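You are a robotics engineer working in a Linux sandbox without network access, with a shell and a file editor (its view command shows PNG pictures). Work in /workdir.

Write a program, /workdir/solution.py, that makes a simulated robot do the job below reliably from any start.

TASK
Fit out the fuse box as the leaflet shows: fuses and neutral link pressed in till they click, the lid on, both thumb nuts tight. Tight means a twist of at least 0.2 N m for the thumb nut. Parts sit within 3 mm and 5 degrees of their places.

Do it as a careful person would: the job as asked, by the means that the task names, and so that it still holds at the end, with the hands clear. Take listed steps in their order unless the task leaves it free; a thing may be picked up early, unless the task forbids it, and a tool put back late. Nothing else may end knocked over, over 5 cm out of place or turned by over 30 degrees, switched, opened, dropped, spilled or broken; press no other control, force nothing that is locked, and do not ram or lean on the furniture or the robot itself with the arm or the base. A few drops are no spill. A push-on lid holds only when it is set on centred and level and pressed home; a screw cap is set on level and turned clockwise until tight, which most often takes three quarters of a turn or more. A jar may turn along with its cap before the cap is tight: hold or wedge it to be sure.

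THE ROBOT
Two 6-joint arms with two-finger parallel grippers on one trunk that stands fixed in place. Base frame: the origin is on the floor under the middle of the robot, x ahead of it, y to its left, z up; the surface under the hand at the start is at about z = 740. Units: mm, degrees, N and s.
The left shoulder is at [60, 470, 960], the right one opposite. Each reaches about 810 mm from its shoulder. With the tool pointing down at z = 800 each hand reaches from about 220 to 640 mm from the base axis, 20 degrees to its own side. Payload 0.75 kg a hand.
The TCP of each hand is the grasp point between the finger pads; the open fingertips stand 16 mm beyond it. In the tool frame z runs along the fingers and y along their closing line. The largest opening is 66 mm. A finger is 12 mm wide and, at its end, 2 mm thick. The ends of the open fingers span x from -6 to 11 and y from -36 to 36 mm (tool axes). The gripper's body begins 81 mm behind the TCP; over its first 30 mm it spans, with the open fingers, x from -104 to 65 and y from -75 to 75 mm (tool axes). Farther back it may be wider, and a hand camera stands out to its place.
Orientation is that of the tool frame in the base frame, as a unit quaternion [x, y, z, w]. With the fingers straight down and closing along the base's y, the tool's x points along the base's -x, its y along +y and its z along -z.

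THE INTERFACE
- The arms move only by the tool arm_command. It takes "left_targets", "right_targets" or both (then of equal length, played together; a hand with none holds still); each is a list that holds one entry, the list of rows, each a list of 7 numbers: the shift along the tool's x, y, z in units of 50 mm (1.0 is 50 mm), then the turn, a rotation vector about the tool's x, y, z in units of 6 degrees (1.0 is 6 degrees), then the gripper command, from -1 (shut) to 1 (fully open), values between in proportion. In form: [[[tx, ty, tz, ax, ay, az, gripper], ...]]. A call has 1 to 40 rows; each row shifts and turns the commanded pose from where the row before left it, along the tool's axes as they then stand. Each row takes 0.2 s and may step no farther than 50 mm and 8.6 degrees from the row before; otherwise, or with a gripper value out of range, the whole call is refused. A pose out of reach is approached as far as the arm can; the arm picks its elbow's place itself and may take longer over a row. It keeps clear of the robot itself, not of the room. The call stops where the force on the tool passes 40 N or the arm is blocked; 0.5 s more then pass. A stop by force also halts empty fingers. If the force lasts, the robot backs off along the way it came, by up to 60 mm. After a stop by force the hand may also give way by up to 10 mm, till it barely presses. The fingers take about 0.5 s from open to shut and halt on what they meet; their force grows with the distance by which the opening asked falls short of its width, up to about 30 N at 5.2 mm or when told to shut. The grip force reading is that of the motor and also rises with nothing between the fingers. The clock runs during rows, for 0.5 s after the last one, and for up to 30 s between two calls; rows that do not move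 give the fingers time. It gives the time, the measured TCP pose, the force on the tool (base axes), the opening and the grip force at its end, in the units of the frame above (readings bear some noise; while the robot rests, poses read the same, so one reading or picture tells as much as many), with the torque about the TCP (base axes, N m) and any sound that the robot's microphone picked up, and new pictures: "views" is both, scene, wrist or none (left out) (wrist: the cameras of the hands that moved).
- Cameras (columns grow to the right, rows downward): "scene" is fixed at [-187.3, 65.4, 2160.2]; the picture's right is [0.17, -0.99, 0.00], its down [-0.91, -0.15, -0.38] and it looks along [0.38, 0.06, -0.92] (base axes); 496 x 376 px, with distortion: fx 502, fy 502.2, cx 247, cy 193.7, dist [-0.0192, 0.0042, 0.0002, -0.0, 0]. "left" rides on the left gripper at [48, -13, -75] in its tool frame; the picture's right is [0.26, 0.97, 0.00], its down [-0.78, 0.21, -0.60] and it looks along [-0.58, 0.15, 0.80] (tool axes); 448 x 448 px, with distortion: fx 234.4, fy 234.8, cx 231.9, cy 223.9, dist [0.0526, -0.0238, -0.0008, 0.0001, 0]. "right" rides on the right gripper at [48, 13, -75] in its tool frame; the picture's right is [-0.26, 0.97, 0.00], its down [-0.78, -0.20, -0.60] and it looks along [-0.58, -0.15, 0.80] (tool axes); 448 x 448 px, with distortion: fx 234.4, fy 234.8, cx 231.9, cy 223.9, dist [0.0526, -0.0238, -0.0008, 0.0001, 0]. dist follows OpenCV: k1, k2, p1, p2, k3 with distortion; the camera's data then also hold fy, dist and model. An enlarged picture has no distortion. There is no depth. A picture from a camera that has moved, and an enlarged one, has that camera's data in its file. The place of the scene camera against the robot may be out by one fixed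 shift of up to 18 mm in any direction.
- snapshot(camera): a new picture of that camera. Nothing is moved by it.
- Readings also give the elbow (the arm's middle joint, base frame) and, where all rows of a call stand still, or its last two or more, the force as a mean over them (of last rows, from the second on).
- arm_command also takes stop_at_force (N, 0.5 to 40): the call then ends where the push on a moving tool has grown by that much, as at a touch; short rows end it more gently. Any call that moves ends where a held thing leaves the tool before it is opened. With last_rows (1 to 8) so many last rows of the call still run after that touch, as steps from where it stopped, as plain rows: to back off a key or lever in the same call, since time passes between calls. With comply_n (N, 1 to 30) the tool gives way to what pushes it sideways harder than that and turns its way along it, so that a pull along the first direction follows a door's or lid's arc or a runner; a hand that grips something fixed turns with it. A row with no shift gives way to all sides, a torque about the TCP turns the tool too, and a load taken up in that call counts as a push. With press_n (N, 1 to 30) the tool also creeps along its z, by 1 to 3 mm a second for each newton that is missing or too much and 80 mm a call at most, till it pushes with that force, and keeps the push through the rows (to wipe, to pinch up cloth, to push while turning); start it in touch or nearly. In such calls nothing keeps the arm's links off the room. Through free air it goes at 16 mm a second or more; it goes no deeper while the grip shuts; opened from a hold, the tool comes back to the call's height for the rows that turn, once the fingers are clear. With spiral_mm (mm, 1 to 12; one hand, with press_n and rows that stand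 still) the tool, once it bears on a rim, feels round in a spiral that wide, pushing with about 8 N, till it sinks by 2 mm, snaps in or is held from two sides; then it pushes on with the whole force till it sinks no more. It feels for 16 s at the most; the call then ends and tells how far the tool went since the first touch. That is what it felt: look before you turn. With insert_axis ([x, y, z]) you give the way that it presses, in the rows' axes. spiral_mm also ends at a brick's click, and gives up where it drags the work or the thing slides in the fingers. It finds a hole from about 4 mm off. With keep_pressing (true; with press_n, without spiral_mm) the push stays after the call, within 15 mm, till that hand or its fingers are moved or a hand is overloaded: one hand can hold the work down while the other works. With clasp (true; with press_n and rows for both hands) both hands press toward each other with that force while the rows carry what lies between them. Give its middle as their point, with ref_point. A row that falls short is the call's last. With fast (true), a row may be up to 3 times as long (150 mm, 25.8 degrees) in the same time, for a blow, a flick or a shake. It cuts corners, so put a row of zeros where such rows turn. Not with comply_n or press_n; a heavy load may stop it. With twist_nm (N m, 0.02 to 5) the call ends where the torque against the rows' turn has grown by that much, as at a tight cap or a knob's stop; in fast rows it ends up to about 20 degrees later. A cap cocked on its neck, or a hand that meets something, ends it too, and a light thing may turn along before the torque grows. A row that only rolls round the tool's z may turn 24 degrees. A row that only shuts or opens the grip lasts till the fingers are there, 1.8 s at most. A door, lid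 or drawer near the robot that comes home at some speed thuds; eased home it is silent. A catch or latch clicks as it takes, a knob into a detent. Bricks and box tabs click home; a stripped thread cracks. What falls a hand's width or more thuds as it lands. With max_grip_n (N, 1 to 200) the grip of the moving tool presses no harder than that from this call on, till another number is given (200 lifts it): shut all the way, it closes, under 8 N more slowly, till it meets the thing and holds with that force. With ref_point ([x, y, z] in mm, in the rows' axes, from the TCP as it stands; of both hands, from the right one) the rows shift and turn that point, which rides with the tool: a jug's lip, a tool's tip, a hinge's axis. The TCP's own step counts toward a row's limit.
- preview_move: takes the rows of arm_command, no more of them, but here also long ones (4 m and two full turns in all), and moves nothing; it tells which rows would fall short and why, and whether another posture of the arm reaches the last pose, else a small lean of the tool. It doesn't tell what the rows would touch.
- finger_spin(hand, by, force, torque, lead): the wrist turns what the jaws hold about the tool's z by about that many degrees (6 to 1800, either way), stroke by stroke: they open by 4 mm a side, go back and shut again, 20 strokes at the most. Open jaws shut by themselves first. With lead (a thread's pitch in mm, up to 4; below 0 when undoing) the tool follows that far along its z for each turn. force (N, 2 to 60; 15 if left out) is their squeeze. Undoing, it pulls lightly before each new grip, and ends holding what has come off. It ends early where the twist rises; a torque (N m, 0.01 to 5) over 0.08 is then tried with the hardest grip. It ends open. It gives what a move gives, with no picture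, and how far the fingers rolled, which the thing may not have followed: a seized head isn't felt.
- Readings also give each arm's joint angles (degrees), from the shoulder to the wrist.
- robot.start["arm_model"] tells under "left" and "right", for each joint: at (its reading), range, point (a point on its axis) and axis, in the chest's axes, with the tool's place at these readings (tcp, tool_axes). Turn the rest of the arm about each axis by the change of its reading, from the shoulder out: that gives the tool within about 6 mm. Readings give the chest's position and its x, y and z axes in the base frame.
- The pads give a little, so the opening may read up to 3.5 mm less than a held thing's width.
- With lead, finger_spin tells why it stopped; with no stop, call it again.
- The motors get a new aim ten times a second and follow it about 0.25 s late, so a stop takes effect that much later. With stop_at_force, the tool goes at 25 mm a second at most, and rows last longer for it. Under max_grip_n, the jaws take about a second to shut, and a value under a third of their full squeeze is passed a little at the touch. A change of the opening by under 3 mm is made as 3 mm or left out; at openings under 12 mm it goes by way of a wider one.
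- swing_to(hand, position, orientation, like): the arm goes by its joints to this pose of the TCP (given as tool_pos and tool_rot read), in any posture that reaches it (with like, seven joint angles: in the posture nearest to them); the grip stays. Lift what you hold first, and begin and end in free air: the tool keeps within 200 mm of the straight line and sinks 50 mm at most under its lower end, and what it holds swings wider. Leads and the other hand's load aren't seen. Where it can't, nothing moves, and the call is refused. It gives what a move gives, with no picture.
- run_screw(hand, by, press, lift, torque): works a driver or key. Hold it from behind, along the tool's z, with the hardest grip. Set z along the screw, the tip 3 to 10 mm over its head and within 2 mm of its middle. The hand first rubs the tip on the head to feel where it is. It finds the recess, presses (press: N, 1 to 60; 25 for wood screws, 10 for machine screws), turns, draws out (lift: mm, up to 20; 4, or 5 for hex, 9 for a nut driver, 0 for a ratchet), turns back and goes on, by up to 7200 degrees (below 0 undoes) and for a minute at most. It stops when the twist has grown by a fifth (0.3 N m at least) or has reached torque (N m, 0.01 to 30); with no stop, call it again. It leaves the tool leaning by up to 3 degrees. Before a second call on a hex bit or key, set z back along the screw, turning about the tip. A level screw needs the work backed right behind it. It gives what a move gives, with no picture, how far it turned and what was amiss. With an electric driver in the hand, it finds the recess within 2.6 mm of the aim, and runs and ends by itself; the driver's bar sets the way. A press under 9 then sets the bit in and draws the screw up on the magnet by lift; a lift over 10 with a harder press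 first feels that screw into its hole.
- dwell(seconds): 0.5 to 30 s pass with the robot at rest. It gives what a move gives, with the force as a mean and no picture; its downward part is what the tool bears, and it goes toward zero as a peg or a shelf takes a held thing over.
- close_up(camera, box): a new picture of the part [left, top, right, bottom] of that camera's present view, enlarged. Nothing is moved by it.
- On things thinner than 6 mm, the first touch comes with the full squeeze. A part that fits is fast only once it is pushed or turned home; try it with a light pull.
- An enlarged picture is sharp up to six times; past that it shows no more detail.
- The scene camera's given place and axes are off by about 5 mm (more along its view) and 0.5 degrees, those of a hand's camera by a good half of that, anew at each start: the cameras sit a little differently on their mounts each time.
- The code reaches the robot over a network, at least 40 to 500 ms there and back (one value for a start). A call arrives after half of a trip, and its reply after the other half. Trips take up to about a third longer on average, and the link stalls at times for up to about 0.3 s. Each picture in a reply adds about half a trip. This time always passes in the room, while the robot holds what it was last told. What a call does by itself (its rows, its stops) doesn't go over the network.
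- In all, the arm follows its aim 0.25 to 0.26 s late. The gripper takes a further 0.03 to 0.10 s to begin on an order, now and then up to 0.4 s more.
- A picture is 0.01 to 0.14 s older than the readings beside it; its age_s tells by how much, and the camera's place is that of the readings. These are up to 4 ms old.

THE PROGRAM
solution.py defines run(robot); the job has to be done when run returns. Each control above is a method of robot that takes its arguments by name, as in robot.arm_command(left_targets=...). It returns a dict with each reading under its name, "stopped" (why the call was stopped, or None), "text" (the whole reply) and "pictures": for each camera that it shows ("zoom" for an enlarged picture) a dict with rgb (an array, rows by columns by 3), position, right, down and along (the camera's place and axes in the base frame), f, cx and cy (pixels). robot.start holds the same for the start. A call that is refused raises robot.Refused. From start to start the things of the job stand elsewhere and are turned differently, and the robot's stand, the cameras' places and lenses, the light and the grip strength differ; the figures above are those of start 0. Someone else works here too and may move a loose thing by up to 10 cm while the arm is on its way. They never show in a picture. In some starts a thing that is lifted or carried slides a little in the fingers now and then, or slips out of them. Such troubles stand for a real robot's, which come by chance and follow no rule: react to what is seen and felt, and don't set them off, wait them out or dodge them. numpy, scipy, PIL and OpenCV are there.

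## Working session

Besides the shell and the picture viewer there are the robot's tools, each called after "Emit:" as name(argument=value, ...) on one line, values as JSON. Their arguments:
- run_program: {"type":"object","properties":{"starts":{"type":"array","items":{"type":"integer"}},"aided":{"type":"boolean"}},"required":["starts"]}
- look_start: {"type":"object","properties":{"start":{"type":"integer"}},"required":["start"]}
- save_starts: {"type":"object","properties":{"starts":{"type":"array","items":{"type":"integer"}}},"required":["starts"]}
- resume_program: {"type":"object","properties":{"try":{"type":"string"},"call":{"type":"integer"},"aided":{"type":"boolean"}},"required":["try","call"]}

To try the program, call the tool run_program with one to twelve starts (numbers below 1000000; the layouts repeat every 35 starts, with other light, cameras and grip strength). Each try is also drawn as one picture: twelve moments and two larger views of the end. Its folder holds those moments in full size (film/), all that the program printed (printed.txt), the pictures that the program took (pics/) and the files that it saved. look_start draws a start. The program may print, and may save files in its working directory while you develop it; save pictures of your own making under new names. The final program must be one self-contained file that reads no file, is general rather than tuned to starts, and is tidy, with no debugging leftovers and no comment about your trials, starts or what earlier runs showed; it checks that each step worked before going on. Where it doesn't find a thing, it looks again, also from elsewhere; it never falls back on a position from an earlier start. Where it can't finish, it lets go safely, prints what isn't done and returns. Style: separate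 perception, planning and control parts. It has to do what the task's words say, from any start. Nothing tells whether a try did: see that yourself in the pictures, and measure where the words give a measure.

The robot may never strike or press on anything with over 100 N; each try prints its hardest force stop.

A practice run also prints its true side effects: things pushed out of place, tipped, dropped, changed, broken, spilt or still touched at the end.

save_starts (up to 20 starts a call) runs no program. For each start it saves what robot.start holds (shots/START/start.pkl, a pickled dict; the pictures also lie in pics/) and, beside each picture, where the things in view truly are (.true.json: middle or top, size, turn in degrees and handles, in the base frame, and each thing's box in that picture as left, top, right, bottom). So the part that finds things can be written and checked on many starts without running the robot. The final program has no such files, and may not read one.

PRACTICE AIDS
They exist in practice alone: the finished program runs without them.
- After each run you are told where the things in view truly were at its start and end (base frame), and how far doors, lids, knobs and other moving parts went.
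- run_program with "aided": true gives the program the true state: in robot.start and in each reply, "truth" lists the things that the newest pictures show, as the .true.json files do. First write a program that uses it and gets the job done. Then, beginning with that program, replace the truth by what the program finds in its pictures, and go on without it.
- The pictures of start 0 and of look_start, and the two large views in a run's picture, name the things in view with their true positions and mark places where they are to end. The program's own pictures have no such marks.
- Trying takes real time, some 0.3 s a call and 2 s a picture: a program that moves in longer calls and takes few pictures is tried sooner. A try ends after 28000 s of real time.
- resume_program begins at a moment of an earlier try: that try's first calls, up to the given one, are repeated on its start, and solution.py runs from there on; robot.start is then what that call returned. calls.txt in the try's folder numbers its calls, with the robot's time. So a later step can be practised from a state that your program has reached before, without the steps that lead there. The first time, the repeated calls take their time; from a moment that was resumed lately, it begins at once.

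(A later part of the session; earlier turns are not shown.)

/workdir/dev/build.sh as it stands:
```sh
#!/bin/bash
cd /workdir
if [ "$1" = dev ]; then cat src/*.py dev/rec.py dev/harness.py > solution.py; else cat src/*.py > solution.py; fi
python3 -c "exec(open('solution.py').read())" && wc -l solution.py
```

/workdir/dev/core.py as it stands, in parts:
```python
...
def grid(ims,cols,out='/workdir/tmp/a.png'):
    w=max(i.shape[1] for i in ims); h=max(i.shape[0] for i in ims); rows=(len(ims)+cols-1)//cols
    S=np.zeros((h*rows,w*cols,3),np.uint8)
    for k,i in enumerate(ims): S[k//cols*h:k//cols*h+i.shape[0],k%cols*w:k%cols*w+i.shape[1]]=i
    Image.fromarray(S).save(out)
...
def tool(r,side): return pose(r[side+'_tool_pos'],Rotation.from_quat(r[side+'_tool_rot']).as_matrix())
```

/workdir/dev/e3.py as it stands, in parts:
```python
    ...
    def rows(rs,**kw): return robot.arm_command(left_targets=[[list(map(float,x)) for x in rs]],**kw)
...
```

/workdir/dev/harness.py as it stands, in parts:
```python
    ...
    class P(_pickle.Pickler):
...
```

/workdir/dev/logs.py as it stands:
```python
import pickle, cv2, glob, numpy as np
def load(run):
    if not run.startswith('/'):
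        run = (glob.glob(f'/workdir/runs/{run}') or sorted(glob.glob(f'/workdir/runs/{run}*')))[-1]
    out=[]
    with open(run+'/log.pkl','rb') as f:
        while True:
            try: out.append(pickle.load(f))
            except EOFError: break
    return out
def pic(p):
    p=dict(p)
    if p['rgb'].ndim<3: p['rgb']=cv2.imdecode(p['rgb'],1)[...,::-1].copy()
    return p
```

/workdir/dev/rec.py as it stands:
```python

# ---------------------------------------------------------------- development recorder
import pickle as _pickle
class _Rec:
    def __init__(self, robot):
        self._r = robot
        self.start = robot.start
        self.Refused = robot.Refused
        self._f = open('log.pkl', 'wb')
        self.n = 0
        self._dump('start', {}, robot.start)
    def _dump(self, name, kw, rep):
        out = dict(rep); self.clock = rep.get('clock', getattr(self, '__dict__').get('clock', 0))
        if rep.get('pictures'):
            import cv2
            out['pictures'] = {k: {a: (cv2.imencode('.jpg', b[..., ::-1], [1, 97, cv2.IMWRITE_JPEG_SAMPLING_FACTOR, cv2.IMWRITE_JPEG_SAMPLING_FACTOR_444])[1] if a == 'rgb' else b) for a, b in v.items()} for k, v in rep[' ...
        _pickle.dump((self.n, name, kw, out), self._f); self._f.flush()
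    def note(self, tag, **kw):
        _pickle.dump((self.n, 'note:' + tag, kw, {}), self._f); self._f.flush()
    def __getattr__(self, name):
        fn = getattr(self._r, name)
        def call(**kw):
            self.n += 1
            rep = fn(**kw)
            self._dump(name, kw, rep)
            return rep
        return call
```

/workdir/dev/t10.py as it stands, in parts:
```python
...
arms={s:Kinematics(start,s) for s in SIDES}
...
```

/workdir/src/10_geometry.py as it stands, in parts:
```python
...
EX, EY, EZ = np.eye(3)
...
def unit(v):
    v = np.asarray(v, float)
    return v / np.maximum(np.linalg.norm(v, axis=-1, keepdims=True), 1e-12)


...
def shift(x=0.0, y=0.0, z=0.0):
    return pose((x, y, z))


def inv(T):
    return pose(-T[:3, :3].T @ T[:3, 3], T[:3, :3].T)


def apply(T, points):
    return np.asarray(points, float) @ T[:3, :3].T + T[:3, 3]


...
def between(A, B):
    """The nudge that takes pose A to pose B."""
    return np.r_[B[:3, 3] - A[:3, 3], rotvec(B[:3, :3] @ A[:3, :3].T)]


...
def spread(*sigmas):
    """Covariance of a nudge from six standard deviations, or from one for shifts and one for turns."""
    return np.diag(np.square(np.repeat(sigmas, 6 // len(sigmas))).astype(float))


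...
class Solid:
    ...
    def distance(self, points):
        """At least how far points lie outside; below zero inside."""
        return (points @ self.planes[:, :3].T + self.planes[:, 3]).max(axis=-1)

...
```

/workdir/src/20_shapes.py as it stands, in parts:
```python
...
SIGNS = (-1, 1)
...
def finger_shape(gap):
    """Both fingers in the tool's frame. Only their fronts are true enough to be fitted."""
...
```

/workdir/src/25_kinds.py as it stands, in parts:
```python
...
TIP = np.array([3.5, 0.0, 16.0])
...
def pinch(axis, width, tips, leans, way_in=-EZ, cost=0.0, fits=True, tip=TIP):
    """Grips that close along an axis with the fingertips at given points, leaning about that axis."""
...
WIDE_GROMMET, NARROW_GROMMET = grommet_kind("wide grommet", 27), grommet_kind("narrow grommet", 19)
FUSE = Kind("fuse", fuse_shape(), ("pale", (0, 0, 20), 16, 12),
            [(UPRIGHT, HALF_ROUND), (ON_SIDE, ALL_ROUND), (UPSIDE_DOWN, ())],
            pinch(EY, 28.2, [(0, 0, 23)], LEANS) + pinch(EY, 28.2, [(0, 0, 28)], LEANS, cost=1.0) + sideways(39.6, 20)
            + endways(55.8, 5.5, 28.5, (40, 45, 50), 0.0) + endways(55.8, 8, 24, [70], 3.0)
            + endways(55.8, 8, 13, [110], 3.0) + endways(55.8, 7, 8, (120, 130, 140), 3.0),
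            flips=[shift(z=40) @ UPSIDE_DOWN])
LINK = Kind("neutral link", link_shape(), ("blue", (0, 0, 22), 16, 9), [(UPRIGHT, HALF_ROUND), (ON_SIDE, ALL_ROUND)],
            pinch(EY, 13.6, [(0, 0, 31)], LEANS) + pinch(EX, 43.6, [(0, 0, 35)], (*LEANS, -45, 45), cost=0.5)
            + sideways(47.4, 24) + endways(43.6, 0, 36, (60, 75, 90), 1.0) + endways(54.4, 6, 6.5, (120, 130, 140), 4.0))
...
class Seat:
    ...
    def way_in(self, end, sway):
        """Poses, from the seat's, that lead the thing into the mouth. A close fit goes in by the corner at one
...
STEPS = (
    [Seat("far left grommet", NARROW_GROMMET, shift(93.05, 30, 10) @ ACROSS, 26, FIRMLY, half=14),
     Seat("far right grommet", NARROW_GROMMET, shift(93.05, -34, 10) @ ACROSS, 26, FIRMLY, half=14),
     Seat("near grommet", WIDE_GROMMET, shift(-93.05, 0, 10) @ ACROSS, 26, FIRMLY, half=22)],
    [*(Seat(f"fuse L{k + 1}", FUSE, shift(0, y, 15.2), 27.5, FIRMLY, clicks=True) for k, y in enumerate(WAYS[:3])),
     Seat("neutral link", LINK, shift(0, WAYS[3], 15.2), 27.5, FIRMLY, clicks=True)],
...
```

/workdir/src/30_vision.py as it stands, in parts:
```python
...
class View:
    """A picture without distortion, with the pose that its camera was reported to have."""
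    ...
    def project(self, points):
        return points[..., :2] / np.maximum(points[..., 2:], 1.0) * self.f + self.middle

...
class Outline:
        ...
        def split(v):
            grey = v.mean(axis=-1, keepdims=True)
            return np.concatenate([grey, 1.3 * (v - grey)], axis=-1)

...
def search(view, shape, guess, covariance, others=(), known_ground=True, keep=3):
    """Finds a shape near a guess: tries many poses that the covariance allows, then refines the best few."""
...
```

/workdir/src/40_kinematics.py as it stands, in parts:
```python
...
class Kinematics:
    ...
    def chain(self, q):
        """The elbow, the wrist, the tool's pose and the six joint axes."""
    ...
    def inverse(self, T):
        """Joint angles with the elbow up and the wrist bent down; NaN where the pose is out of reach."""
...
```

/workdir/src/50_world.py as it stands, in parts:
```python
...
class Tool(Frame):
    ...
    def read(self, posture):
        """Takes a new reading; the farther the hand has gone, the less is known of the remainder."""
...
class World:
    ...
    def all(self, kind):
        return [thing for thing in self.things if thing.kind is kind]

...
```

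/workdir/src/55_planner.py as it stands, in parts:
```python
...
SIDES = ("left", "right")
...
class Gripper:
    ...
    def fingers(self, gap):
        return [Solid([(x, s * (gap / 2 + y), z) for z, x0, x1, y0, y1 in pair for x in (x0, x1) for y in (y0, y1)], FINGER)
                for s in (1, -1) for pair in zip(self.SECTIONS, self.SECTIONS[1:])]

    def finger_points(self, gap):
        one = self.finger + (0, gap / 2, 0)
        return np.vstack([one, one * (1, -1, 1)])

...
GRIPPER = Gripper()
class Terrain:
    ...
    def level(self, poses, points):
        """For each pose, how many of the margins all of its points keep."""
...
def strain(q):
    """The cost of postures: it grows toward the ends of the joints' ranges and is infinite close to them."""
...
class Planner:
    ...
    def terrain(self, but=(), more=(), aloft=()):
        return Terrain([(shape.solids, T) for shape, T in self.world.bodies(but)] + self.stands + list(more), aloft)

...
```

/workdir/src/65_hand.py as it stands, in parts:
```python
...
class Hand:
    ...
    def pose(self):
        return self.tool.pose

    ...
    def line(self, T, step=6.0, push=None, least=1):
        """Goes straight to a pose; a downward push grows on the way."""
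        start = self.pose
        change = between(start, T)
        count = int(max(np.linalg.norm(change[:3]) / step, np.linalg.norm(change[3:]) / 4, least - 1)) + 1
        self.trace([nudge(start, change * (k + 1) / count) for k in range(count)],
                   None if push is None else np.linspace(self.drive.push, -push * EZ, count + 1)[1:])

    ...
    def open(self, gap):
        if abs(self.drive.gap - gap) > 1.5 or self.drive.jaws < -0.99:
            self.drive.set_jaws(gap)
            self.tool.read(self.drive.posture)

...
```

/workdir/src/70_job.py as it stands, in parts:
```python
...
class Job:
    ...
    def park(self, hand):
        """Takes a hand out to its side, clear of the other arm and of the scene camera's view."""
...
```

```bash
cd /workdir/dev; cat > t19.py <<'EOF'
from core import *
for k in [k for k in globals().values() if isinstance(k,Kind) and k.grips]:
    if k.name in('yellow cover',): continue
    skin=np.vstack([s.skin(1.5) for s in k.shape.solids]); rows={}
    for g in k.grips:
        loc=apply(inv(g.pose),skin)
        d=lambda gap:min(s.distance(loc).min() for s in GRIPPER.fingers(gap))
        body=min(s.distance(loc).min() for s in GRIPPER.BODY)
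        tip=apply(g.pose,TIP).round(); 
        key=(g.width,tuple(np.abs(tip)),tuple(np.abs(g.pose[:3,2]).round(2)))
        rows.setdefault(key,[]).append((round(d(g.to_take),1),round(d(g.width),1),round(body)))
    print(k.name)
    for key,v in rows.items():
        v=sorted(set(v))
        if min(a for a,b,c in v)<4.5 or min(b for a,b,c in v)<-0.6 or min(c for a,b,c in v)<8: print('  w',key[0],'tip',[int(x) for x in key[1]],'z',[float(x) for x in key[2]],[tuple(map(float,x)) for x in v])
EOF
python3 t19.py
```

```text
wide grommet
narrow grommet
fuse
  w 39.6 tip [0, 0, 20] z [0.77, 0.64, 0.0] [(0.6, -2.7, 50.0), (0.7, -0.5, 49.0)]
  w 39.6 tip [0, 0, 20] z [0.64, 0.77, 0.0] [(1.6, 0.0, 52.0), (3.7, 0.0, 52.0)]
  w 39.6 tip [10, 0, 20] z [0.5, 0.87, 0.0] [(-0.1, -1.1, 59.0), (-0.0, -1.1, 59.0), (0.1, 0.0, 59.0)]
  w 39.6 tip [10, 0, 20] z [0.57, 0.82, 0.0] [(-0.1, -2.5, 59.0), (0.0, -1.2, 59.0)]
  w 39.6 tip [10, 0, 20] z [0.64, 0.77, 0.0] [(-0.2, -3.1, 58.0), (-0.1, -3.3, 58.0), (-0.1, -3.2, 58.0), (-0.1, -2.6, 58.0), (-0.0, -2.6, 58.0)]
  w 39.6 tip [10, 0, 20] z [0.71, 0.71, 0.0] [(-0.2, -3.2, 58.0), (-0.1, -3.5, 58.0), (-0.1, -3.3, 58.0), (-0.1, -3.2, 58.0), (-0.0, -3.2, 58.0)]
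  w 39.6 tip [10, 0, 20] z [0.77, 0.64, 0.0] [(-0.1, -3.5, 57.0), (-0.1, -3.4, 57.0), (-0.1, -3.3, 57.0)]
  w 55.8 tip [0, 8, 13] z [0.0, 0.94, 0.34] [(4.0, 0.0, 70.0)]
  w 55.8 tip [0, 7, 8] z [0.0, 0.77, 0.64] [(4.4, 0.0, 70.0), (4.5, 0.0, 70.0)]
  w 55.8 tip [0, 7, 8] z [0.0, 0.64, 0.77] [(3.9, 0.0, 70.0), (4.0, 0.0, 70.0)]
neutral link
  w 13.6 tip [0, 0, 31] z [0.77, 0.0, 0.64] [(2.8, 0.0, 54.0)]
  w 13.6 tip [0, 0, 31] z [0.64, 0.0, 0.77] [(2.8, 0.0, 54.0)]
  w 13.6 tip [0, 0, 31] z [0.5, 0.0, 0.87] [(2.8, 0.0, 56.0)]
  w 13.6 tip [0, 0, 31] z [0.34, 0.0, 0.94] [(2.8, 0.0, 58.0)]
  w 13.6 tip [0, 0, 31] z [0.17, 0.0, 0.98] [(3.8, 0.0, 61.0), (3.9, 0.0, 61.0)]
  w 43.6 tip [0, 0, 35] z [0.0, 0.77, 0.64] [(3.5, 0.0, 68.0), (3.6, 0.0, 68.0), (3.7, 0.0, 68.0), (3.8, 0.0, 68.0)]
  w 43.6 tip [0, 0, 35] z [0.0, 0.64, 0.77] [(4.0, 0.0, 67.0), (4.1, 0.0, 67.0), (4.3, 0.0, 67.0)]
  w 43.6 tip [0, 0, 35] z [0.0, 0.71, 0.71] [(3.7, 0.0, 67.0), (3.9, 0.0, 67.0)]
  w 43.6 tip [0, 0, 36] z [0.0, 0.87, 0.5] [(4.0, 0.0, 69.0), (4.1, 0.0, 69.0), (4.3, 0.0, 69.0)]
  w 43.6 tip [0, 0, 36] z [0.0, 0.97, 0.26] [(3.8, 0.0, 71.0)]
  w 43.6 tip [0, 0, 36] z [0.0, 1.0, 0.0] [(2.1, 0.0, 70.0), (2.2, 0.0, 70.0)]
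  w 54.4 tip [0, 6, 6] z [0.0, 0.64, 0.77] [(4.4, 0.0, 73.0), (4.5, 0.0, 73.0)]
partition
green cover
  w 43.4 tip [0, 0, 12] z [0.0, 0.77, 0.64] [(0.3, 0.0, 69.0), (0.4, 0.0, 69.0)]
  w 43.4 tip [0, 0, 12] z [0.0, 0.64, 0.77] [(0.8, 0.0, 68.0), (0.9, 0.0, 68.0)]
  w 43.4 tip [0, 0, 12] z [0.0, 0.5, 0.87] [(1.7, 0.0, 68.0)]
  w 43.4 tip [0, 0, 12] z [0.0, 0.34, 0.94] [(2.4, 0.0, 68.0)]
  w 43.4 tip [0, 0, 12] z [0.0, 0.17, 0.98] [(3.5, 0.0, 68.0)]
  w 11.4 tip [0, 0, 12] z [0.77, 0.0, 0.64] [(2.5, 0.0, 21.0), (2.5, 0.0, 28.0)]
  w 11.4 tip [0, 0, 12] z [0.64, 0.0, 0.77] [(2.5, 0.0, 32.0), (2.5, 0.0, 38.0)]
  w 11.4 tip [0, 0, 12] z [0.5, 0.0, 0.87] [(2.5, 0.0, 44.0), (2.5, 0.0, 50.0)]
  w 11.4 tip [0, 0, 12] z [0.34, 0.0, 0.94] [(2.5, 0.0, 58.0), (2.5, 0.0, 62.0)]
  w 11.4 tip [0, 0, 12] z [0.17, 0.0, 0.98] [(3.5, 0.0, 66.0), (3.7, 0.0, 66.0)]
  w 11.4 tip [14, 0, 12] z [0.77, 0.0, 0.64] [(2.5, 0.0, 11.0), (2.5, 0.0, 27.0), (2.5, 0.0, 32.0), (2.5, 0.0, 38.0)]
  w 11.4 tip [14, 0, 12] z [0.64, 0.0, 0.77] [(2.5, 0.0, 23.0), (2.5, 0.0, 38.0), (2.5, 0.0, 41.0), (2.5, 0.0, 47.0)]
  w 11.4 tip [14, 0, 12] z [0.5, 0.0, 0.87] [(2.5, 0.0, 37.0), (2.5, 0.0, 49.0), (2.5, 0.0, 51.0), (2.5, 0.0, 57.0)]
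  w 11.4 tip [14, 0, 12] z [0.34, 0.0, 0.94] [(2.5, 0.0, 53.0), (2.5, 0.0, 60.0), (2.5, 0.0, 62.0), (2.5, 0.0, 67.0), (2.6, 0.0, 60.0), (2.6, 0.0, 62.0), (2.6, 0.0, 67.0)]
  w 11.4 tip [14, 0, 12] z [0.17, 0.0, 0.98] [(3.5, 0.0, 63.0), (3.5, 0.0, 64.0), (3.5, 0.0, 68.0), (3.6, 0.0, 63.0), (3.6, 0.0, 68.0), (3.7, 0.0, 64.0)]
lid
  w 15 tip [0, 0, 61] z [0.0, 0.64, 0.77] [(2.2, 0.1, 24.0), (2.4, 0.1, 34.0), (2.5, 0.1, 24.0), (2.6, 0.1, 34.0)]
  w 15 tip [0, 0, 61] z [0.0, 0.5, 0.87] [(3.1, 0.1, 37.0), (3.3, 0.1, 50.0), (3.4, 0.1, 37.0), (3.4, 0.1, 50.0)]
  w 15 tip [0, 0, 61] z [0.0, 0.34, 0.94] [(4.1, 0.1, 51.0), (4.2, 0.1, 52.0), (4.2, 0.1, 57.0), (4.3, 0.1, 57.0)]
thumb nut
```

```bash
cd /workdir/dev; cat > t20.py <<'EOF'
from core import *
for k,width,h in ((FUSE,39.6,20),(LINK,47.4,24)):
    skin=np.vstack([s.skin(1.5) for s in k.shape.solids]); print(k.name)
    for x in (-10,-5,0,5,10):
      for up in (0,4):
        out=[]
        for lean in (20,30,35,40,45,50):
            v=[]
            for g in pinch(EZ,width,[(x,-up,h)],[lean],EY):
                loc=apply(inv(g.pose),skin); v.append(min(min(s.distance(loc).min() for s in GRIPPER.fingers(gap)) for gap in (g.to_take,)))
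                lugs=skin[skin[:,2]>41] if k is FUSE else skin
                if k is FUSE: v[-1]=min(min(s.distance(apply(inv(g.pose),lugs)).min() for s in GRIPPER.fingers(gap)) for gap in (g.to_take,g.width+6,g.width))
            out.append(f'{lean}: {v[0]:4.1f} {v[1]:4.1f}')
        print(x,up,'toolz',g.pose[:3,2].round(1),' | '.join(out))
EOF
python3 t20.py
```

```text
fuse
-10 0 toolz [-0.8  0.6  0. ] 20:  8.3  7.8 | 30:  8.2  7.7 | 35:  7.9  7.8 | 40:  8.0  7.2 | 45:  7.2  4.3 | 50:  4.3  1.3
-10 4 toolz [-0.8  0.6  0. ] 20:  8.2  7.8 | 30:  8.0  7.7 | 35:  8.0  7.7 | 40:  8.3  7.7 | 45:  8.3  7.8 | 50:  7.8  5.0
-5 0 toolz [-0.8  0.6  0. ] 20: 13.1 12.3 | 30: 11.4  9.2 | 35:  9.2  6.9 | 40:  6.9  4.4 | 45:  4.4  1.9 | 50:  1.9 -0.7
-5 4 toolz [-0.8  0.6  0. ] 20: 13.0 12.3 | 30: 12.4 11.7 | 35: 12.1 10.0 | 40: 10.0  7.7 | 45:  7.7  5.4 | 50:  5.4  2.9
0 0 toolz [-0.8  0.6  0. ] 20: 11.2  9.5 | 30:  7.7  5.8 | 35:  5.7  3.7 | 40:  3.7  1.6 | 45:  1.6 -0.5 | 50: -0.5 -2.7
0 4 toolz [-0.8  0.6  0. ] 20: 13.2 11.9 | 30: 10.3  8.7 | 35:  8.6  6.9 | 40:  6.8  5.0 | 45:  4.9  3.0 | 50:  3.0  0.9
5 0 toolz [-0.8  0.6  0. ] 20:  6.9  5.5 | 30:  3.9  2.3 | 35:  2.3  0.6 | 40:  0.6 -1.1 | 45: -1.2 -2.9 | 50: -3.0 -4.1
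5 4 toolz [-0.8  0.6  0. ] 20:  9.0  7.9 | 30:  6.5  5.2 | 35:  5.1  3.7 | 40:  3.7  2.2 | 45:  2.1  0.6 | 50:  0.5 -1.1
10 0 toolz [-0.8  0.6  0. ] 20:  2.6  1.5 | 30:  0.1 -1.1 | 35: -1.2 -2.5 | 40: -2.6 -3.1 | 45: -3.2 -3.5 | 50: -3.6 -3.6
10 4 toolz [-0.8  0.6  0. ] 20:  4.7  3.8 | 30:  2.7  1.7 | 35:  1.7  0.6 | 40:  0.5 -0.6 | 45: -0.7 -1.8 | 50: -1.9 -2.7
neutral link
-10 0 toolz [-0.8  0.6  0. ] 20:  6.5  6.5 | 30:  6.5  6.5 | 35:  6.5  6.5 | 40:  6.5  6.5 | 45:  6.5  6.5 | 50:  6.5  6.5
-10 4 toolz [-0.8  0.6  0. ] 20:  6.5  6.5 | 30:  6.5  6.5 | 35:  6.5  6.5 | 40:  6.5  6.5 | 45:  6.5  6.5 | 50:  6.5  6.5
-5 0 toolz [-0.8  0.6  0. ] 20:  6.5  6.5 | 30:  6.5  6.5 | 35:  6.5  6.5 | 40:  6.5  6.5 | 45:  6.5  6.5 | 50:  6.5  6.5
-5 4 toolz [-0.8  0.6  0. ] 20:  6.5  6.5 | 30:  6.5  6.5 | 35:  6.5  6.5 | 40:  6.5  6.5 | 45:  6.5  6.5 | 50:  6.5  6.5
0 0 toolz [-0.8  0.6  0. ] 20:  6.5  6.5 | 30:  6.5  6.5 | 35:  6.5  6.5 | 40:  6.5  6.5 | 45:  6.5  6.5 | 50:  6.5  6.5
0 4 toolz [-0.8  0.6  0. ] 20:  6.5  6.5 | 30:  6.5  6.5 | 35:  6.5  6.5 | 40:  6.5  6.5 | 45:  6.5  6.5 | 50:  6.5  6.5
5 0 toolz [-0.8  0.6  0. ] 20:  6.5  6.5 | 30:  6.5  6.5 | 35:  6.5  6.5 | 40:  6.5  6.5 | 45:  6.5  6.5 | 50:  6.5  6.5
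5 4 toolz [-0.8  0.6  0. ] 20:  6.5  6.5 | 30:  6.5  6.5 | 35:  6.5  6.5 | 40:  6.5  6.5 | 45:  6.5  6.5 | 50:  6.5  6.5
10 0 toolz [-0.8  0.6  0. ] 20:  6.5  6.5 | 30:  6.5  6.5 | 35:  6.5  6.5 | 40:  6.5  6.5 | 45:  6.5  6.5 | 50:  6.5  6.5
10 4 toolz [-0.8  0.6  0. ] 20:  6.5  6.5 | 30:  6.5  6.5 | 35:  6.5  6.5 | 40:  6.5  6.5 | 45:  6.5  6.5 | 50:  6.5  6.5
```

```bash
cd /workdir/dev; grep -n "TAKE\|TROUBLE\|FIT\|put_down" ../runs/020_start5/dev.txt | cut -c1-170 | head; ls ../runs/020_start5/ | head -30; cat t13.py; cat > ck.py <<'EOF'
from core import *
import core, pickle as _pickle
_src=open('/workdir/dev/harness.py').read()
_G=vars(core)
def constants():
    c = {'class:' + k: v for k, v in _G.items() if isinstance(v, type)}
    for k, v in _G.items():
        if isinstance(v, Kind):
            c['kind:' + k] = v; c['shape:' + k] = v.shape
            for i, g in enumerate(v.grips): c[f'grip:{k}:{i}'] = g
    for s in itertools.chain(*STEPS): c['seat:' + s.name] = s
    c['robot']=None
    return c
def ck(run,n):
    f=glob.glob(f'/workdir/runs/{run}/ck_{n}_*.pkl')[0]; c=constants()
    class U(_pickle.Unpickler):
        def persistent_load(self, k): return c[k]
    return U(open(f,'rb')).load()
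SEATS={s.name:s for s in itertools.chain(*STEPS)}
EOF
```

```text
66:  32   117s TAKE left narrow grommet#14 [410.5 260.9 752.7] width 17.9 lean -10 q [ 32.7  26.7 115.2  -7.9  27.5  16.8]
80:  40   133s FIT left far left grommet lean -10 q [ 32.5  64.7  36.8   6.   72.2 -62.1] offsets [-0.8 -0.1 -0.3  2.8  1.4  1.6]
104:  55   174s TAKE right narrow grommet#13 [425.  -79.9 752.7] width 17.9 lean -10 q [48.3 45.2 77.8 -5.  47.8 37.6]
121:  66   209s   put_down right
130:  73   229s TROUBLE no way to bring a narrow grommet to its seat
151:  84   255s TROUBLE no way to bring a narrow grommet to its seat
169:  93   266s TROUBLE no way to bring a narrow grommet to its seat
187: 102   279s TROUBLE no way to bring a narrow grommet to its seat
205: 111   290s TROUBLE no way to bring a narrow grommet to its seat
223: 120   302s TROUBLE no way to bring a narrow grommet to its seat
calls.txt
ck_102_221.0.pkl
ck_111_227.7.pkl
ck_120_234.5.pkl
ck_32_99.5.pkl
ck_55_146.0.pkl
ck_73_189.2.pkl
ck_84_207.3.pkl
ck_93_214.2.pkl
dev.txt
film
film.png
log.pkl
pics
printed.txt
solution.py
from t10 import *
rng=np.random.default_rng(int(sys.argv[1])); res=[]
Ws={s:world_from(s) for s in range(20)}
t0=time.time()
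while time.time()-t0<float(sys.argv[2]):
    s=int(rng.integers(20)); W=Ws[s]; P=Planner(W,arms)
    kind=[FUSE,FUSE,FUSE,LINK,NUT,NUT,NARROW_GROMMET,WIDE_GROMMET][rng.integers(8)]
    t=W.all(kind)[0]; old=t.pose
    room=P.terrain([t]).room(W.table)
    for _ in range(1000):
        p=np.array([rng.uniform(230,700),rng.uniform(-380,430)])
        d=min(np.linalg.norm(p-a.shoulder[:2]) for a in arms.values())
        if float(sys.argv[3])<d<720 and room[tuple((p-Terrain.CORNER).astype(int))]>kind.shape.radius+18: break
    R=turn(z=rng.uniform(0,360))@kind.rests[-1 if rng.random()<0.75 else 0][0]; m=apply(R,kind.shape.centre)
    t.put(None,kind.settled(shift(p[0]-m[0],p[1]-m[1],740)@R),spread(1,1))
    order=sum(STEPS,[]); seat=[x for x in order if x.kind is kind][0]
    gone=[x for x in W.things if x.kind in [y.kind for y in order[:order.index(seat)]] and x.kind is not LID and x is not t]
    more=[(PARTITION.shape.solids,W.box.pose@x.pose) for x in STEPS[2]] if kind is NUT else []
    m=P.next_move(t,seat,P.terrain([t]+gone,more))
    res.append((d,m is not None))
    if m is None: print('FAIL',s,kind.name,p.round(),round(d),'yaw %.0f'%heading(R),'up' if R[2,2]>0.5 else 'side',flush=True)
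    t.put(None,old,spread(1,1))
res=np.array(res)
for a in range(0,720,20):
    k=(res[:,0]>=a)&(res[:,0]<a+20)
    if k.any(): print(a,k.sum(),res[k,1].mean().round(2),end=' | ')
```

```bash
cd /workdir/dev; cat > t21.py <<'EOF'
from ck import *
from t10 import lean
for n in (55,73):
    job=ck('020_start5',n); W=job.world; P=job.planner; seat=SEATS['far right grommet']
    print('box',W.box.pose[:3,3],between(np.eye(4),W.box.pose)[3:], 'leaflet',W.things[0].pose[:3,3])
    t=[t for t in W.all(NARROW_GROMMET) if t.seat is None][0]; ter=P.terrain([t]); grips=t.kind.grips
    goals=[W.box.pose@seat.pose@tw for tw in t.kind.twins]
    for i,g in enumerate(grips):
        if not g.fits: continue
        row=[]
        for off in [np.eye(4)]+[seat.way_in(e,0)[4] for e in SIGNS]:
            T=goals[0]@off@g.pose; q=P.arms['left'].inverse(T)
            row.append(f"{strain(q):4.1f} r{np.isfinite(P.arms['left'].inverse(shift(z=40)@T)[2]):d} b{ter.level(T,GRIPPER.body)[0]} f{ter.level(T,GRIPPER.finger_points(g.to_leave))[0]} q{q[1]:.0f},{q[2]:.0f}")
        if 'nan' not in row[0]: print(i,f'{lean(goals[0]@g.pose):4.0f}',g.cost,' | '.join(row))
EOF
python3 t21.py
```

```text
box [468.87  96.14 740.02] [-0.05 -0.04  0.04] leaflet [630.51  89.91 740.  ]
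14  -20 0.0  inf r0 b5 f2 q74,19 |  inf r0 b5 f4 qnan,nan |  3.1 r1 b3 f4 q60,48
15   20 0.0  inf r1 b2 f2 q71,26 |  inf r0 b5 f4 qnan,nan |  2.7 r1 b0 f4 q60,50
16  -30 0.0  6.8 r1 b2 f2 q65,41 |  inf r0 b5 f4 qnan,nan |  2.0 r1 b2 f4 q59,55
17   30 0.0  5.9 r1 b0 f2 q64,43 |  inf r0 b5 f4 qnan,nan |  2.0 r1 b0 f4 q59,56
18  -40 0.0  3.8 r1 b0 f2 q62,50 |  inf r1 b5 f4 q68,28 |  2.2 r1 b1 f4 q60,59
19   40 0.0  3.6 r1 b0 f2 q62,51 |  9.4 r1 b4 f4 q66,32 |  2.4 r1 b0 f4 q61,60
20  -50 0.0  3.3 r1 b1 f2 q62,56 |  4.3 r1 b4 f4 q62,44 |  3.6 r1 b0 f3 q63,61
21   50 0.0  3.4 r1 b0 f2 q63,56 |  3.7 r1 b0 f4 q61,46 |  4.0 r1 b0 f2 q64,61
36  -20 1.5  inf r0 b5 f3 q74,19 |  inf r0 b5 f4 qnan,nan |  2.8 r1 b3 f4 q60,49
37   20 1.5  inf r1 b3 f3 q71,26 |  inf r0 b5 f4 qnan,nan |  2.4 r1 b1 f4 q59,50
38  -30 1.5  6.4 r1 b4 f2 q64,41 |  inf r0 b5 f4 qnan,nan |  1.7 r1 b1 f4 q59,56
39   30 1.5  5.6 r1 b0 f2 q64,43 |  inf r0 b5 f4 qnan,nan |  1.7 r1 b1 f4 q59,57
40  -40 1.5  3.5 r1 b0 f2 q62,50 |  inf r1 b5 f4 q68,27 |  1.9 r1 b0 f4 q60,60
41   40 1.5  3.3 r1 b0 f2 q62,52 |  9.7 r1 b4 f4 q66,31 |  2.1 r1 b1 f4 q60,60
42  -50 1.5  3.0 r1 b1 f2 q62,56 |  4.3 r1 b4 f4 q61,44 |  3.2 r1 b1 f4 q62,61
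43   50 1.5  3.1 r1 b0 f2 q62,57 |  3.7 r1 b0 f4 q61,46 |  3.6 r1 b0 f3 q63,61
box [469.64  97.52 740.02] [-0.02 -0.02  0.06] leaflet [631.28  91.34 740.  ]
14  -20 0.0  inf r0 b5 f2 q74,19 |  inf r0 b5 f4 qnan,nan |  3.1 r1 b3 f4 q60,48
15   20 0.0  inf r1 b2 f2 q71,26 |  inf r0 b5 f4 qnan,nan |  2.8 r1 b0 f4 q60,50
16  -30 0.0  6.8 r1 b2 f2 q65,41 |  inf r0 b5 f4 qnan,nan |  2.0 r1 b1 f4 q59,55
17   30 0.0  5.9 r1 b0 f2 q64,43 |  inf r0 b5 f4 qnan,nan |  2.0 r1 b1 f4 q59,56
18  -40 0.0  3.8 r1 b0 f2 q62,50 |  inf r1 b5 f4 q68,28 |  2.3 r1 b1 f4 q60,59
19   40 0.0  3.6 r1 b0 f2 q62,51 |  9.4 r1 b3 f4 q66,32 |  2.4 r1 b0 f4 q61,60
20  -50 0.0  3.4 r1 b1 f2 q62,56 |  4.3 r1 b4 f4 q62,44 |  3.6 r1 b0 f3 q63,61
21   50 0.0  3.4 r1 b0 f2 q63,56 |  3.7 r1 b0 f4 q61,46 |  4.0 r1 b0 f2 q64,61
36  -20 1.5  inf r0 b5 f3 q74,19 |  inf r0 b5 f4 qnan,nan |  2.8 r1 b3 f4 q60,48
37   20 1.5  inf r1 b3 f3 q71,26 |  inf r0 b5 f4 qnan,nan |  2.4 r1 b1 f4 q59,50
38  -30 1.5  6.5 r1 b4 f3 q64,41 |  inf r0 b5 f4 qnan,nan |  1.7 r1 b1 f4 q59,56
39   30 1.5  5.6 r1 b0 f2 q64,43 |  inf r0 b5 f4 qnan,nan |  1.7 r1 b1 f4 q59,57
40  -40 1.5  3.5 r1 b0 f3 q62,50 |  inf r1 b5 f4 q68,27 |  2.0 r1 b0 f4 q60,60
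41   40 1.5  3.3 r1 b0 f2 q62,52 |  9.7 r1 b4 f4 q66,31 |  2.1 r1 b1 f4 q60,60
42  -50 1.5  3.0 r1 b1 f2 q62,56 |  4.3 r1 b4 f4 q61,44 |  3.2 r1 b1 f4 q62,61
43   50 1.5  3.1 r1 b0 f2 q62,57 |  3.7 r1 b0 f4 q61,46 |  3.6 r1 b0 f3 q63,61
```

```bash
cd /workdir/dev; cat > t22.py <<'EOF'
from core import *
run=sys.argv[1]; calls=[int(c) for c in sys.argv[2].split(',')]; sc=float(sys.argv[3])
L=load(run); ims=[]
for c in calls:
    rep=[r for n,name,kw,r in L if n==c and r.get('pictures')][0]; side=list(rep['pictures'])[0]
    v=View(pic(rep['pictures'][side])); kw=[kw for n,name,kw,r in L if n==c and name=='note:match'][-1]
    im=cv2.resize(np.clip(v.rgb*1.6,0,255).astype(np.uint8),None,fx=sc,fy=sc,interpolation=cv2.INTER_CUBIC)
    T,g=kw['tools'][SIDES[side=='left']]; T=inv(kw['camera'])@T
    for k,s in enumerate(GRIPPER.BODY):
        for a,b,_,_ in s.edges:
            p=apply(T,[a,b])
            if p[:,2].min()>10:
                p=((v.project(p)+0.5)*sc).astype(int); cv2.line(im,tuple(map(int,p[0])),tuple(map(int,p[1])),[(255,0,0),(0,255,0),(255,255,0),(0,255,255),(255,0,255),(255,128,0),(128,128,255)][k],1,cv2.LINE_AA)
    ims.append(im)
grid(ims,2)
EOF
grep -n "hand_over" -A14 ../runs/020_start4/dev.txt | grep "see\|hand_over" | cut -c1-80 | head -20; grep -n "hand_over" -A14 ../runs/020_start3/dev.txt | grep "see\|hand_over" | cut -c1-80 | head; python3 t22.py 020_start3 504,426 1.65
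```

```text
559: 364  1060s   hand_over right
561- 366  1076s       see  partition#16       sup 0.82 n 207 d [ 0.5 -0.  -0.2  
564- 370  1099s       see  fuse box#2         sup 0.65 n 900 d [ 1.3 -0.9  0.4 -
565- 370  1099s       see  partition#16       sup 0.70 n 265 d [ 0.7  0.2  0.  -
567- 372  1106s       see  fuse box#2         sup 0.67 n 759 d [ 0.3 -0.4  0.1 -
568- 372  1107s       see  partition#16       sup 0.69 n 265 d [-0.  -0.6  0.3 -
627: 412  1236s   hand_over right
629- 414  1242s       see  fuse box#2         sup 0.56 n 350 d [ 0.8 -0.3  0.3 -
630- 414  1243s       see  partition#17       sup 0.72 n 233 d [ 0.3  0.6 -0.   
633- 418  1260s       see  fuse box#2         sup 0.65 n 558 d [ 0.2 -0.3 -0.3 -
634- 418  1260s       see  partition#17       sup 0.70 n 265 d [-0.8  0.4  1.9 -
636- 420  1265s       see  fuse box#2         sup 0.58 n 582 d [-0.1  0.2  0.1  
637- 420  1265s       see  partition#17       sup 0.69 n 251 d [ 0.3  0.6  1.5 -
734: 473  1385s   hand_over right
736- 475  1392s       see  fuse box#2         sup 0.57 n 198 d [ 1.7  0.1  1.1  
737- 475  1392s       see  partition#17       sup 0.69 n 231 d [ 0.1  0.1 -0.2  
740- 479  1411s       see  fuse box#2         sup 0.64 n 660 d [ 0.2 -0.7 -0.3 -
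741- 479  1411s       see  partition#17       sup 0.73 n 267 d [ 0.3 -0.1  1.6  
743- 481  1416s       see  fuse box#2         sup 0.62 n 741 d [-0.2 -0.  -0.3  
744- 481  1417s       see  partition#17       sup 0.72 n 268 d [0.2 0.1 0.5 0.1 
```

View /workdir/tmp/a.png

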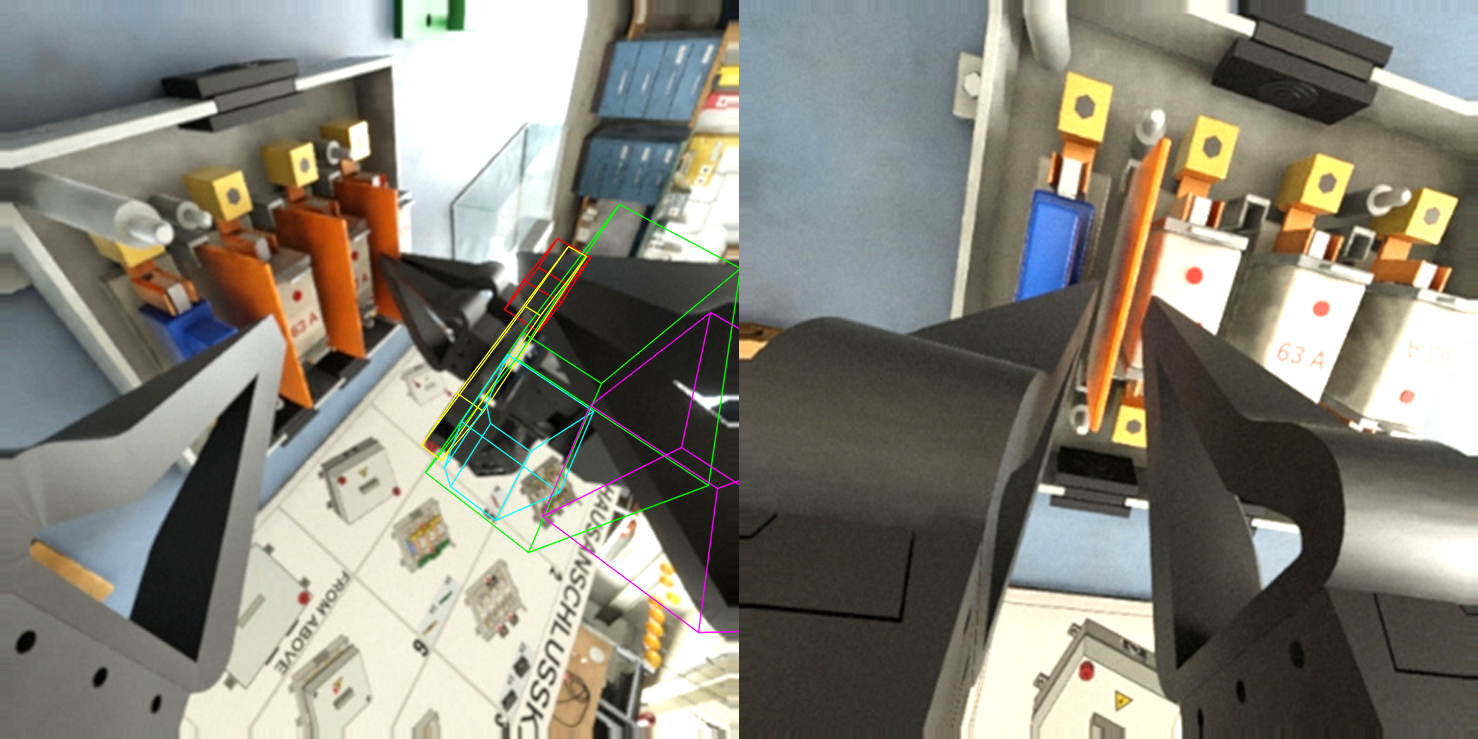

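```bash
cd /workdir/dev; cat > probe_body.py <<'EOF'
h=job.hands['right']; job.park(job.hands['left'])
eye=np.array([-187.3,65.4,2160.2]); P=np.array([380.,-60,1200]); v=unit(P-eye)
z=unit(np.cross(EZ,v)); z=z if z[1]>0 else -z
for k,(zz,xx) in enumerate([(z,np.cross(v,z)),(z,-v),(z,v),(unit(-v+0.0*z),None)]):
    if xx is None: xx=unit(np.cross(zz,z))
    R=np.c_[xx,np.cross(zz,xx),zz]
    try: r=robot.swing_to(hand='right',position=(P+80*zz).tolist(),orientation=Rotation.from_matrix(R).as_quat().tolist())
    except robot.Refused as e: print(k,'refused'); continue
    w=View(robot.snapshot(camera='scene')['pictures']['scene']); c=w.project(apply(inv(w.pose),P-20*zz))
    robot.close_up(camera='scene',box=[int(c[0]-85),int(c[1]-64),int(c[0]+85),int(c[1]+64)])
EOF
echo '{"script":"/workdir/dev/probe_body.py"}' > cfg.json; ./build.sh dev
```

```text
2348 solution.py
```

Emit:
run_program(starts=[0], aided=true)

```text
start 0: the program ran to its end; ended at 21 s after 12 calls; force stops 0; side effects: none; picture: runs/021_start0/film.png
truly, at the start (base frame, mm): wide grommet middle [249.0, 221.0, 753.0], turned 95.0 degrees; narrow grommet middle [536.0, 386.0, 753.0], turned -31.0 degrees; narrow grommet middle [240.0, 114.0, 753.0], turned -75.0 degrees; partition middle [513.0, 58.0, 779.0], turned -90.0 degrees; partition middle [513.0, 13.0, 779.0], turned -90.0 degrees; partition middle [513.0, -29.0, 779.0], turned -90.0 degrees; terminal cover middle [346.0, -277.0, 752.0], turned -4.0 degrees; terminal cover middle [243.0, 390.0, 752.0], turned 118.0 degrees; box lid middle [548.0, 611.0, 778.0], turned -94.0 degrees; blade fuse middle [419.0, -23.0, 754.0], turned -17.0 degrees; blade fuse middle [343.0, 57.0, 754.0], turned -168.0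 degrees; blade fuse middle [315.0, -29.0, 754.0], turned 89.0 degrees; neutral link middle [291.0, -120.0, 751.0], turned 144.0 degrees; thumb nut middle [492.0, -103.0, 750.0], turned 29.0 degrees; thumb nut middle [504.0, -196.0, 750.0], turned -104.0 degrees; leaflet middle [714.0, 134.0, 873.0], turned -91.0 degrees
truly, at the end (base frame, mm): wide grommet middle [249.0, 221.0, 753.0], turned 95.0 degrees; narrow grommet middle [536.0, 386.0, 753.0], turned -31.0 degrees; narrow grommet middle [240.0, 114.0, 753.0], turned -75.0 degrees; partition middle [513.0, 58.0, 779.0], turned -90.0 degrees; partition middle [513.0, 13.0, 779.0], turned -90.0 degrees; partition middle [513.0, -29.0, 779.0], turned -90.0 degrees; terminal cover middle [346.0, -277.0, 752.0], turned -4.0 degrees; terminal cover middle [243.0, 390.0, 752.0], turned 118.0 degrees; box lid middle [548.0, 611.0, 778.0], turned -94.0 degrees; blade fuse middle [419.0, -23.0, 754.0], turned -17.0 degrees; blade fuse middle [343.0, 57.0, 754.0], turned -168.0 degrees; blade fuse middle [315.0, -29.0, 754.0], turned 89.0 degrees; neutral link middle [291.0, -120.0, 751.0], turned 144.0 degrees; thumb nut middle [492.0, -103.0, 750.0], turned 29.0 degrees; thumb nut middle [504.0, -196.0, 750.0], turned -104.0 degrees
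3 refused
calls 12 real 19 s cpu 1 s
```

```bash
cd /workdir/dev; echo '{}' > cfg.json; cat > t23.py <<'EOF'
from core import *
L=load('021_start0'); ims=[]; sc=1.5
for n,name,kw,r in L:
    if name=='swing_to': T=tool(r,'right')
    if name=='close_up':
        v=View(pic(r['pictures']['zoom'])); G=inv(v.pose)@T
        fit=search(v,finger_shape(66),G,spread(8,1.5),known_ground=False); G=fit.pose; print(n,fit.support,v.size)
        im=cv2.resize(np.clip((v.rgb/255.)**0.6*255,0,255).astype(np.uint8),None,fx=sc,fy=sc,interpolation=cv2.INTER_CUBIC)
        def line(a,b,c):
            p=((v.project(apply(G,[a,b]))+0.5)*sc).astype(int); cv2.line(im,tuple(map(int,p[0])),tuple(map(int,p[1])),c,1,cv2.LINE_AA)
        raw=im.copy()
        for k,s in enumerate(GRIPPER.BODY+GRIPPER.fingers(66)):
            for a,b,_,_ in s.edges: line(a,b,[(255,0,0),(0,255,0),(255,255,0),(0,255,255),(255,0,255),(255,128,0),(128,128,255)][min(k,6)])
        ims+=[raw,im]
grid(ims,2)
EOF
python3 t23.py
```

```text
5 0.8352249369380115 [496 375]
8 0.8491386981640712 [496 375]
11 0.822957156357508 [496 375]
```

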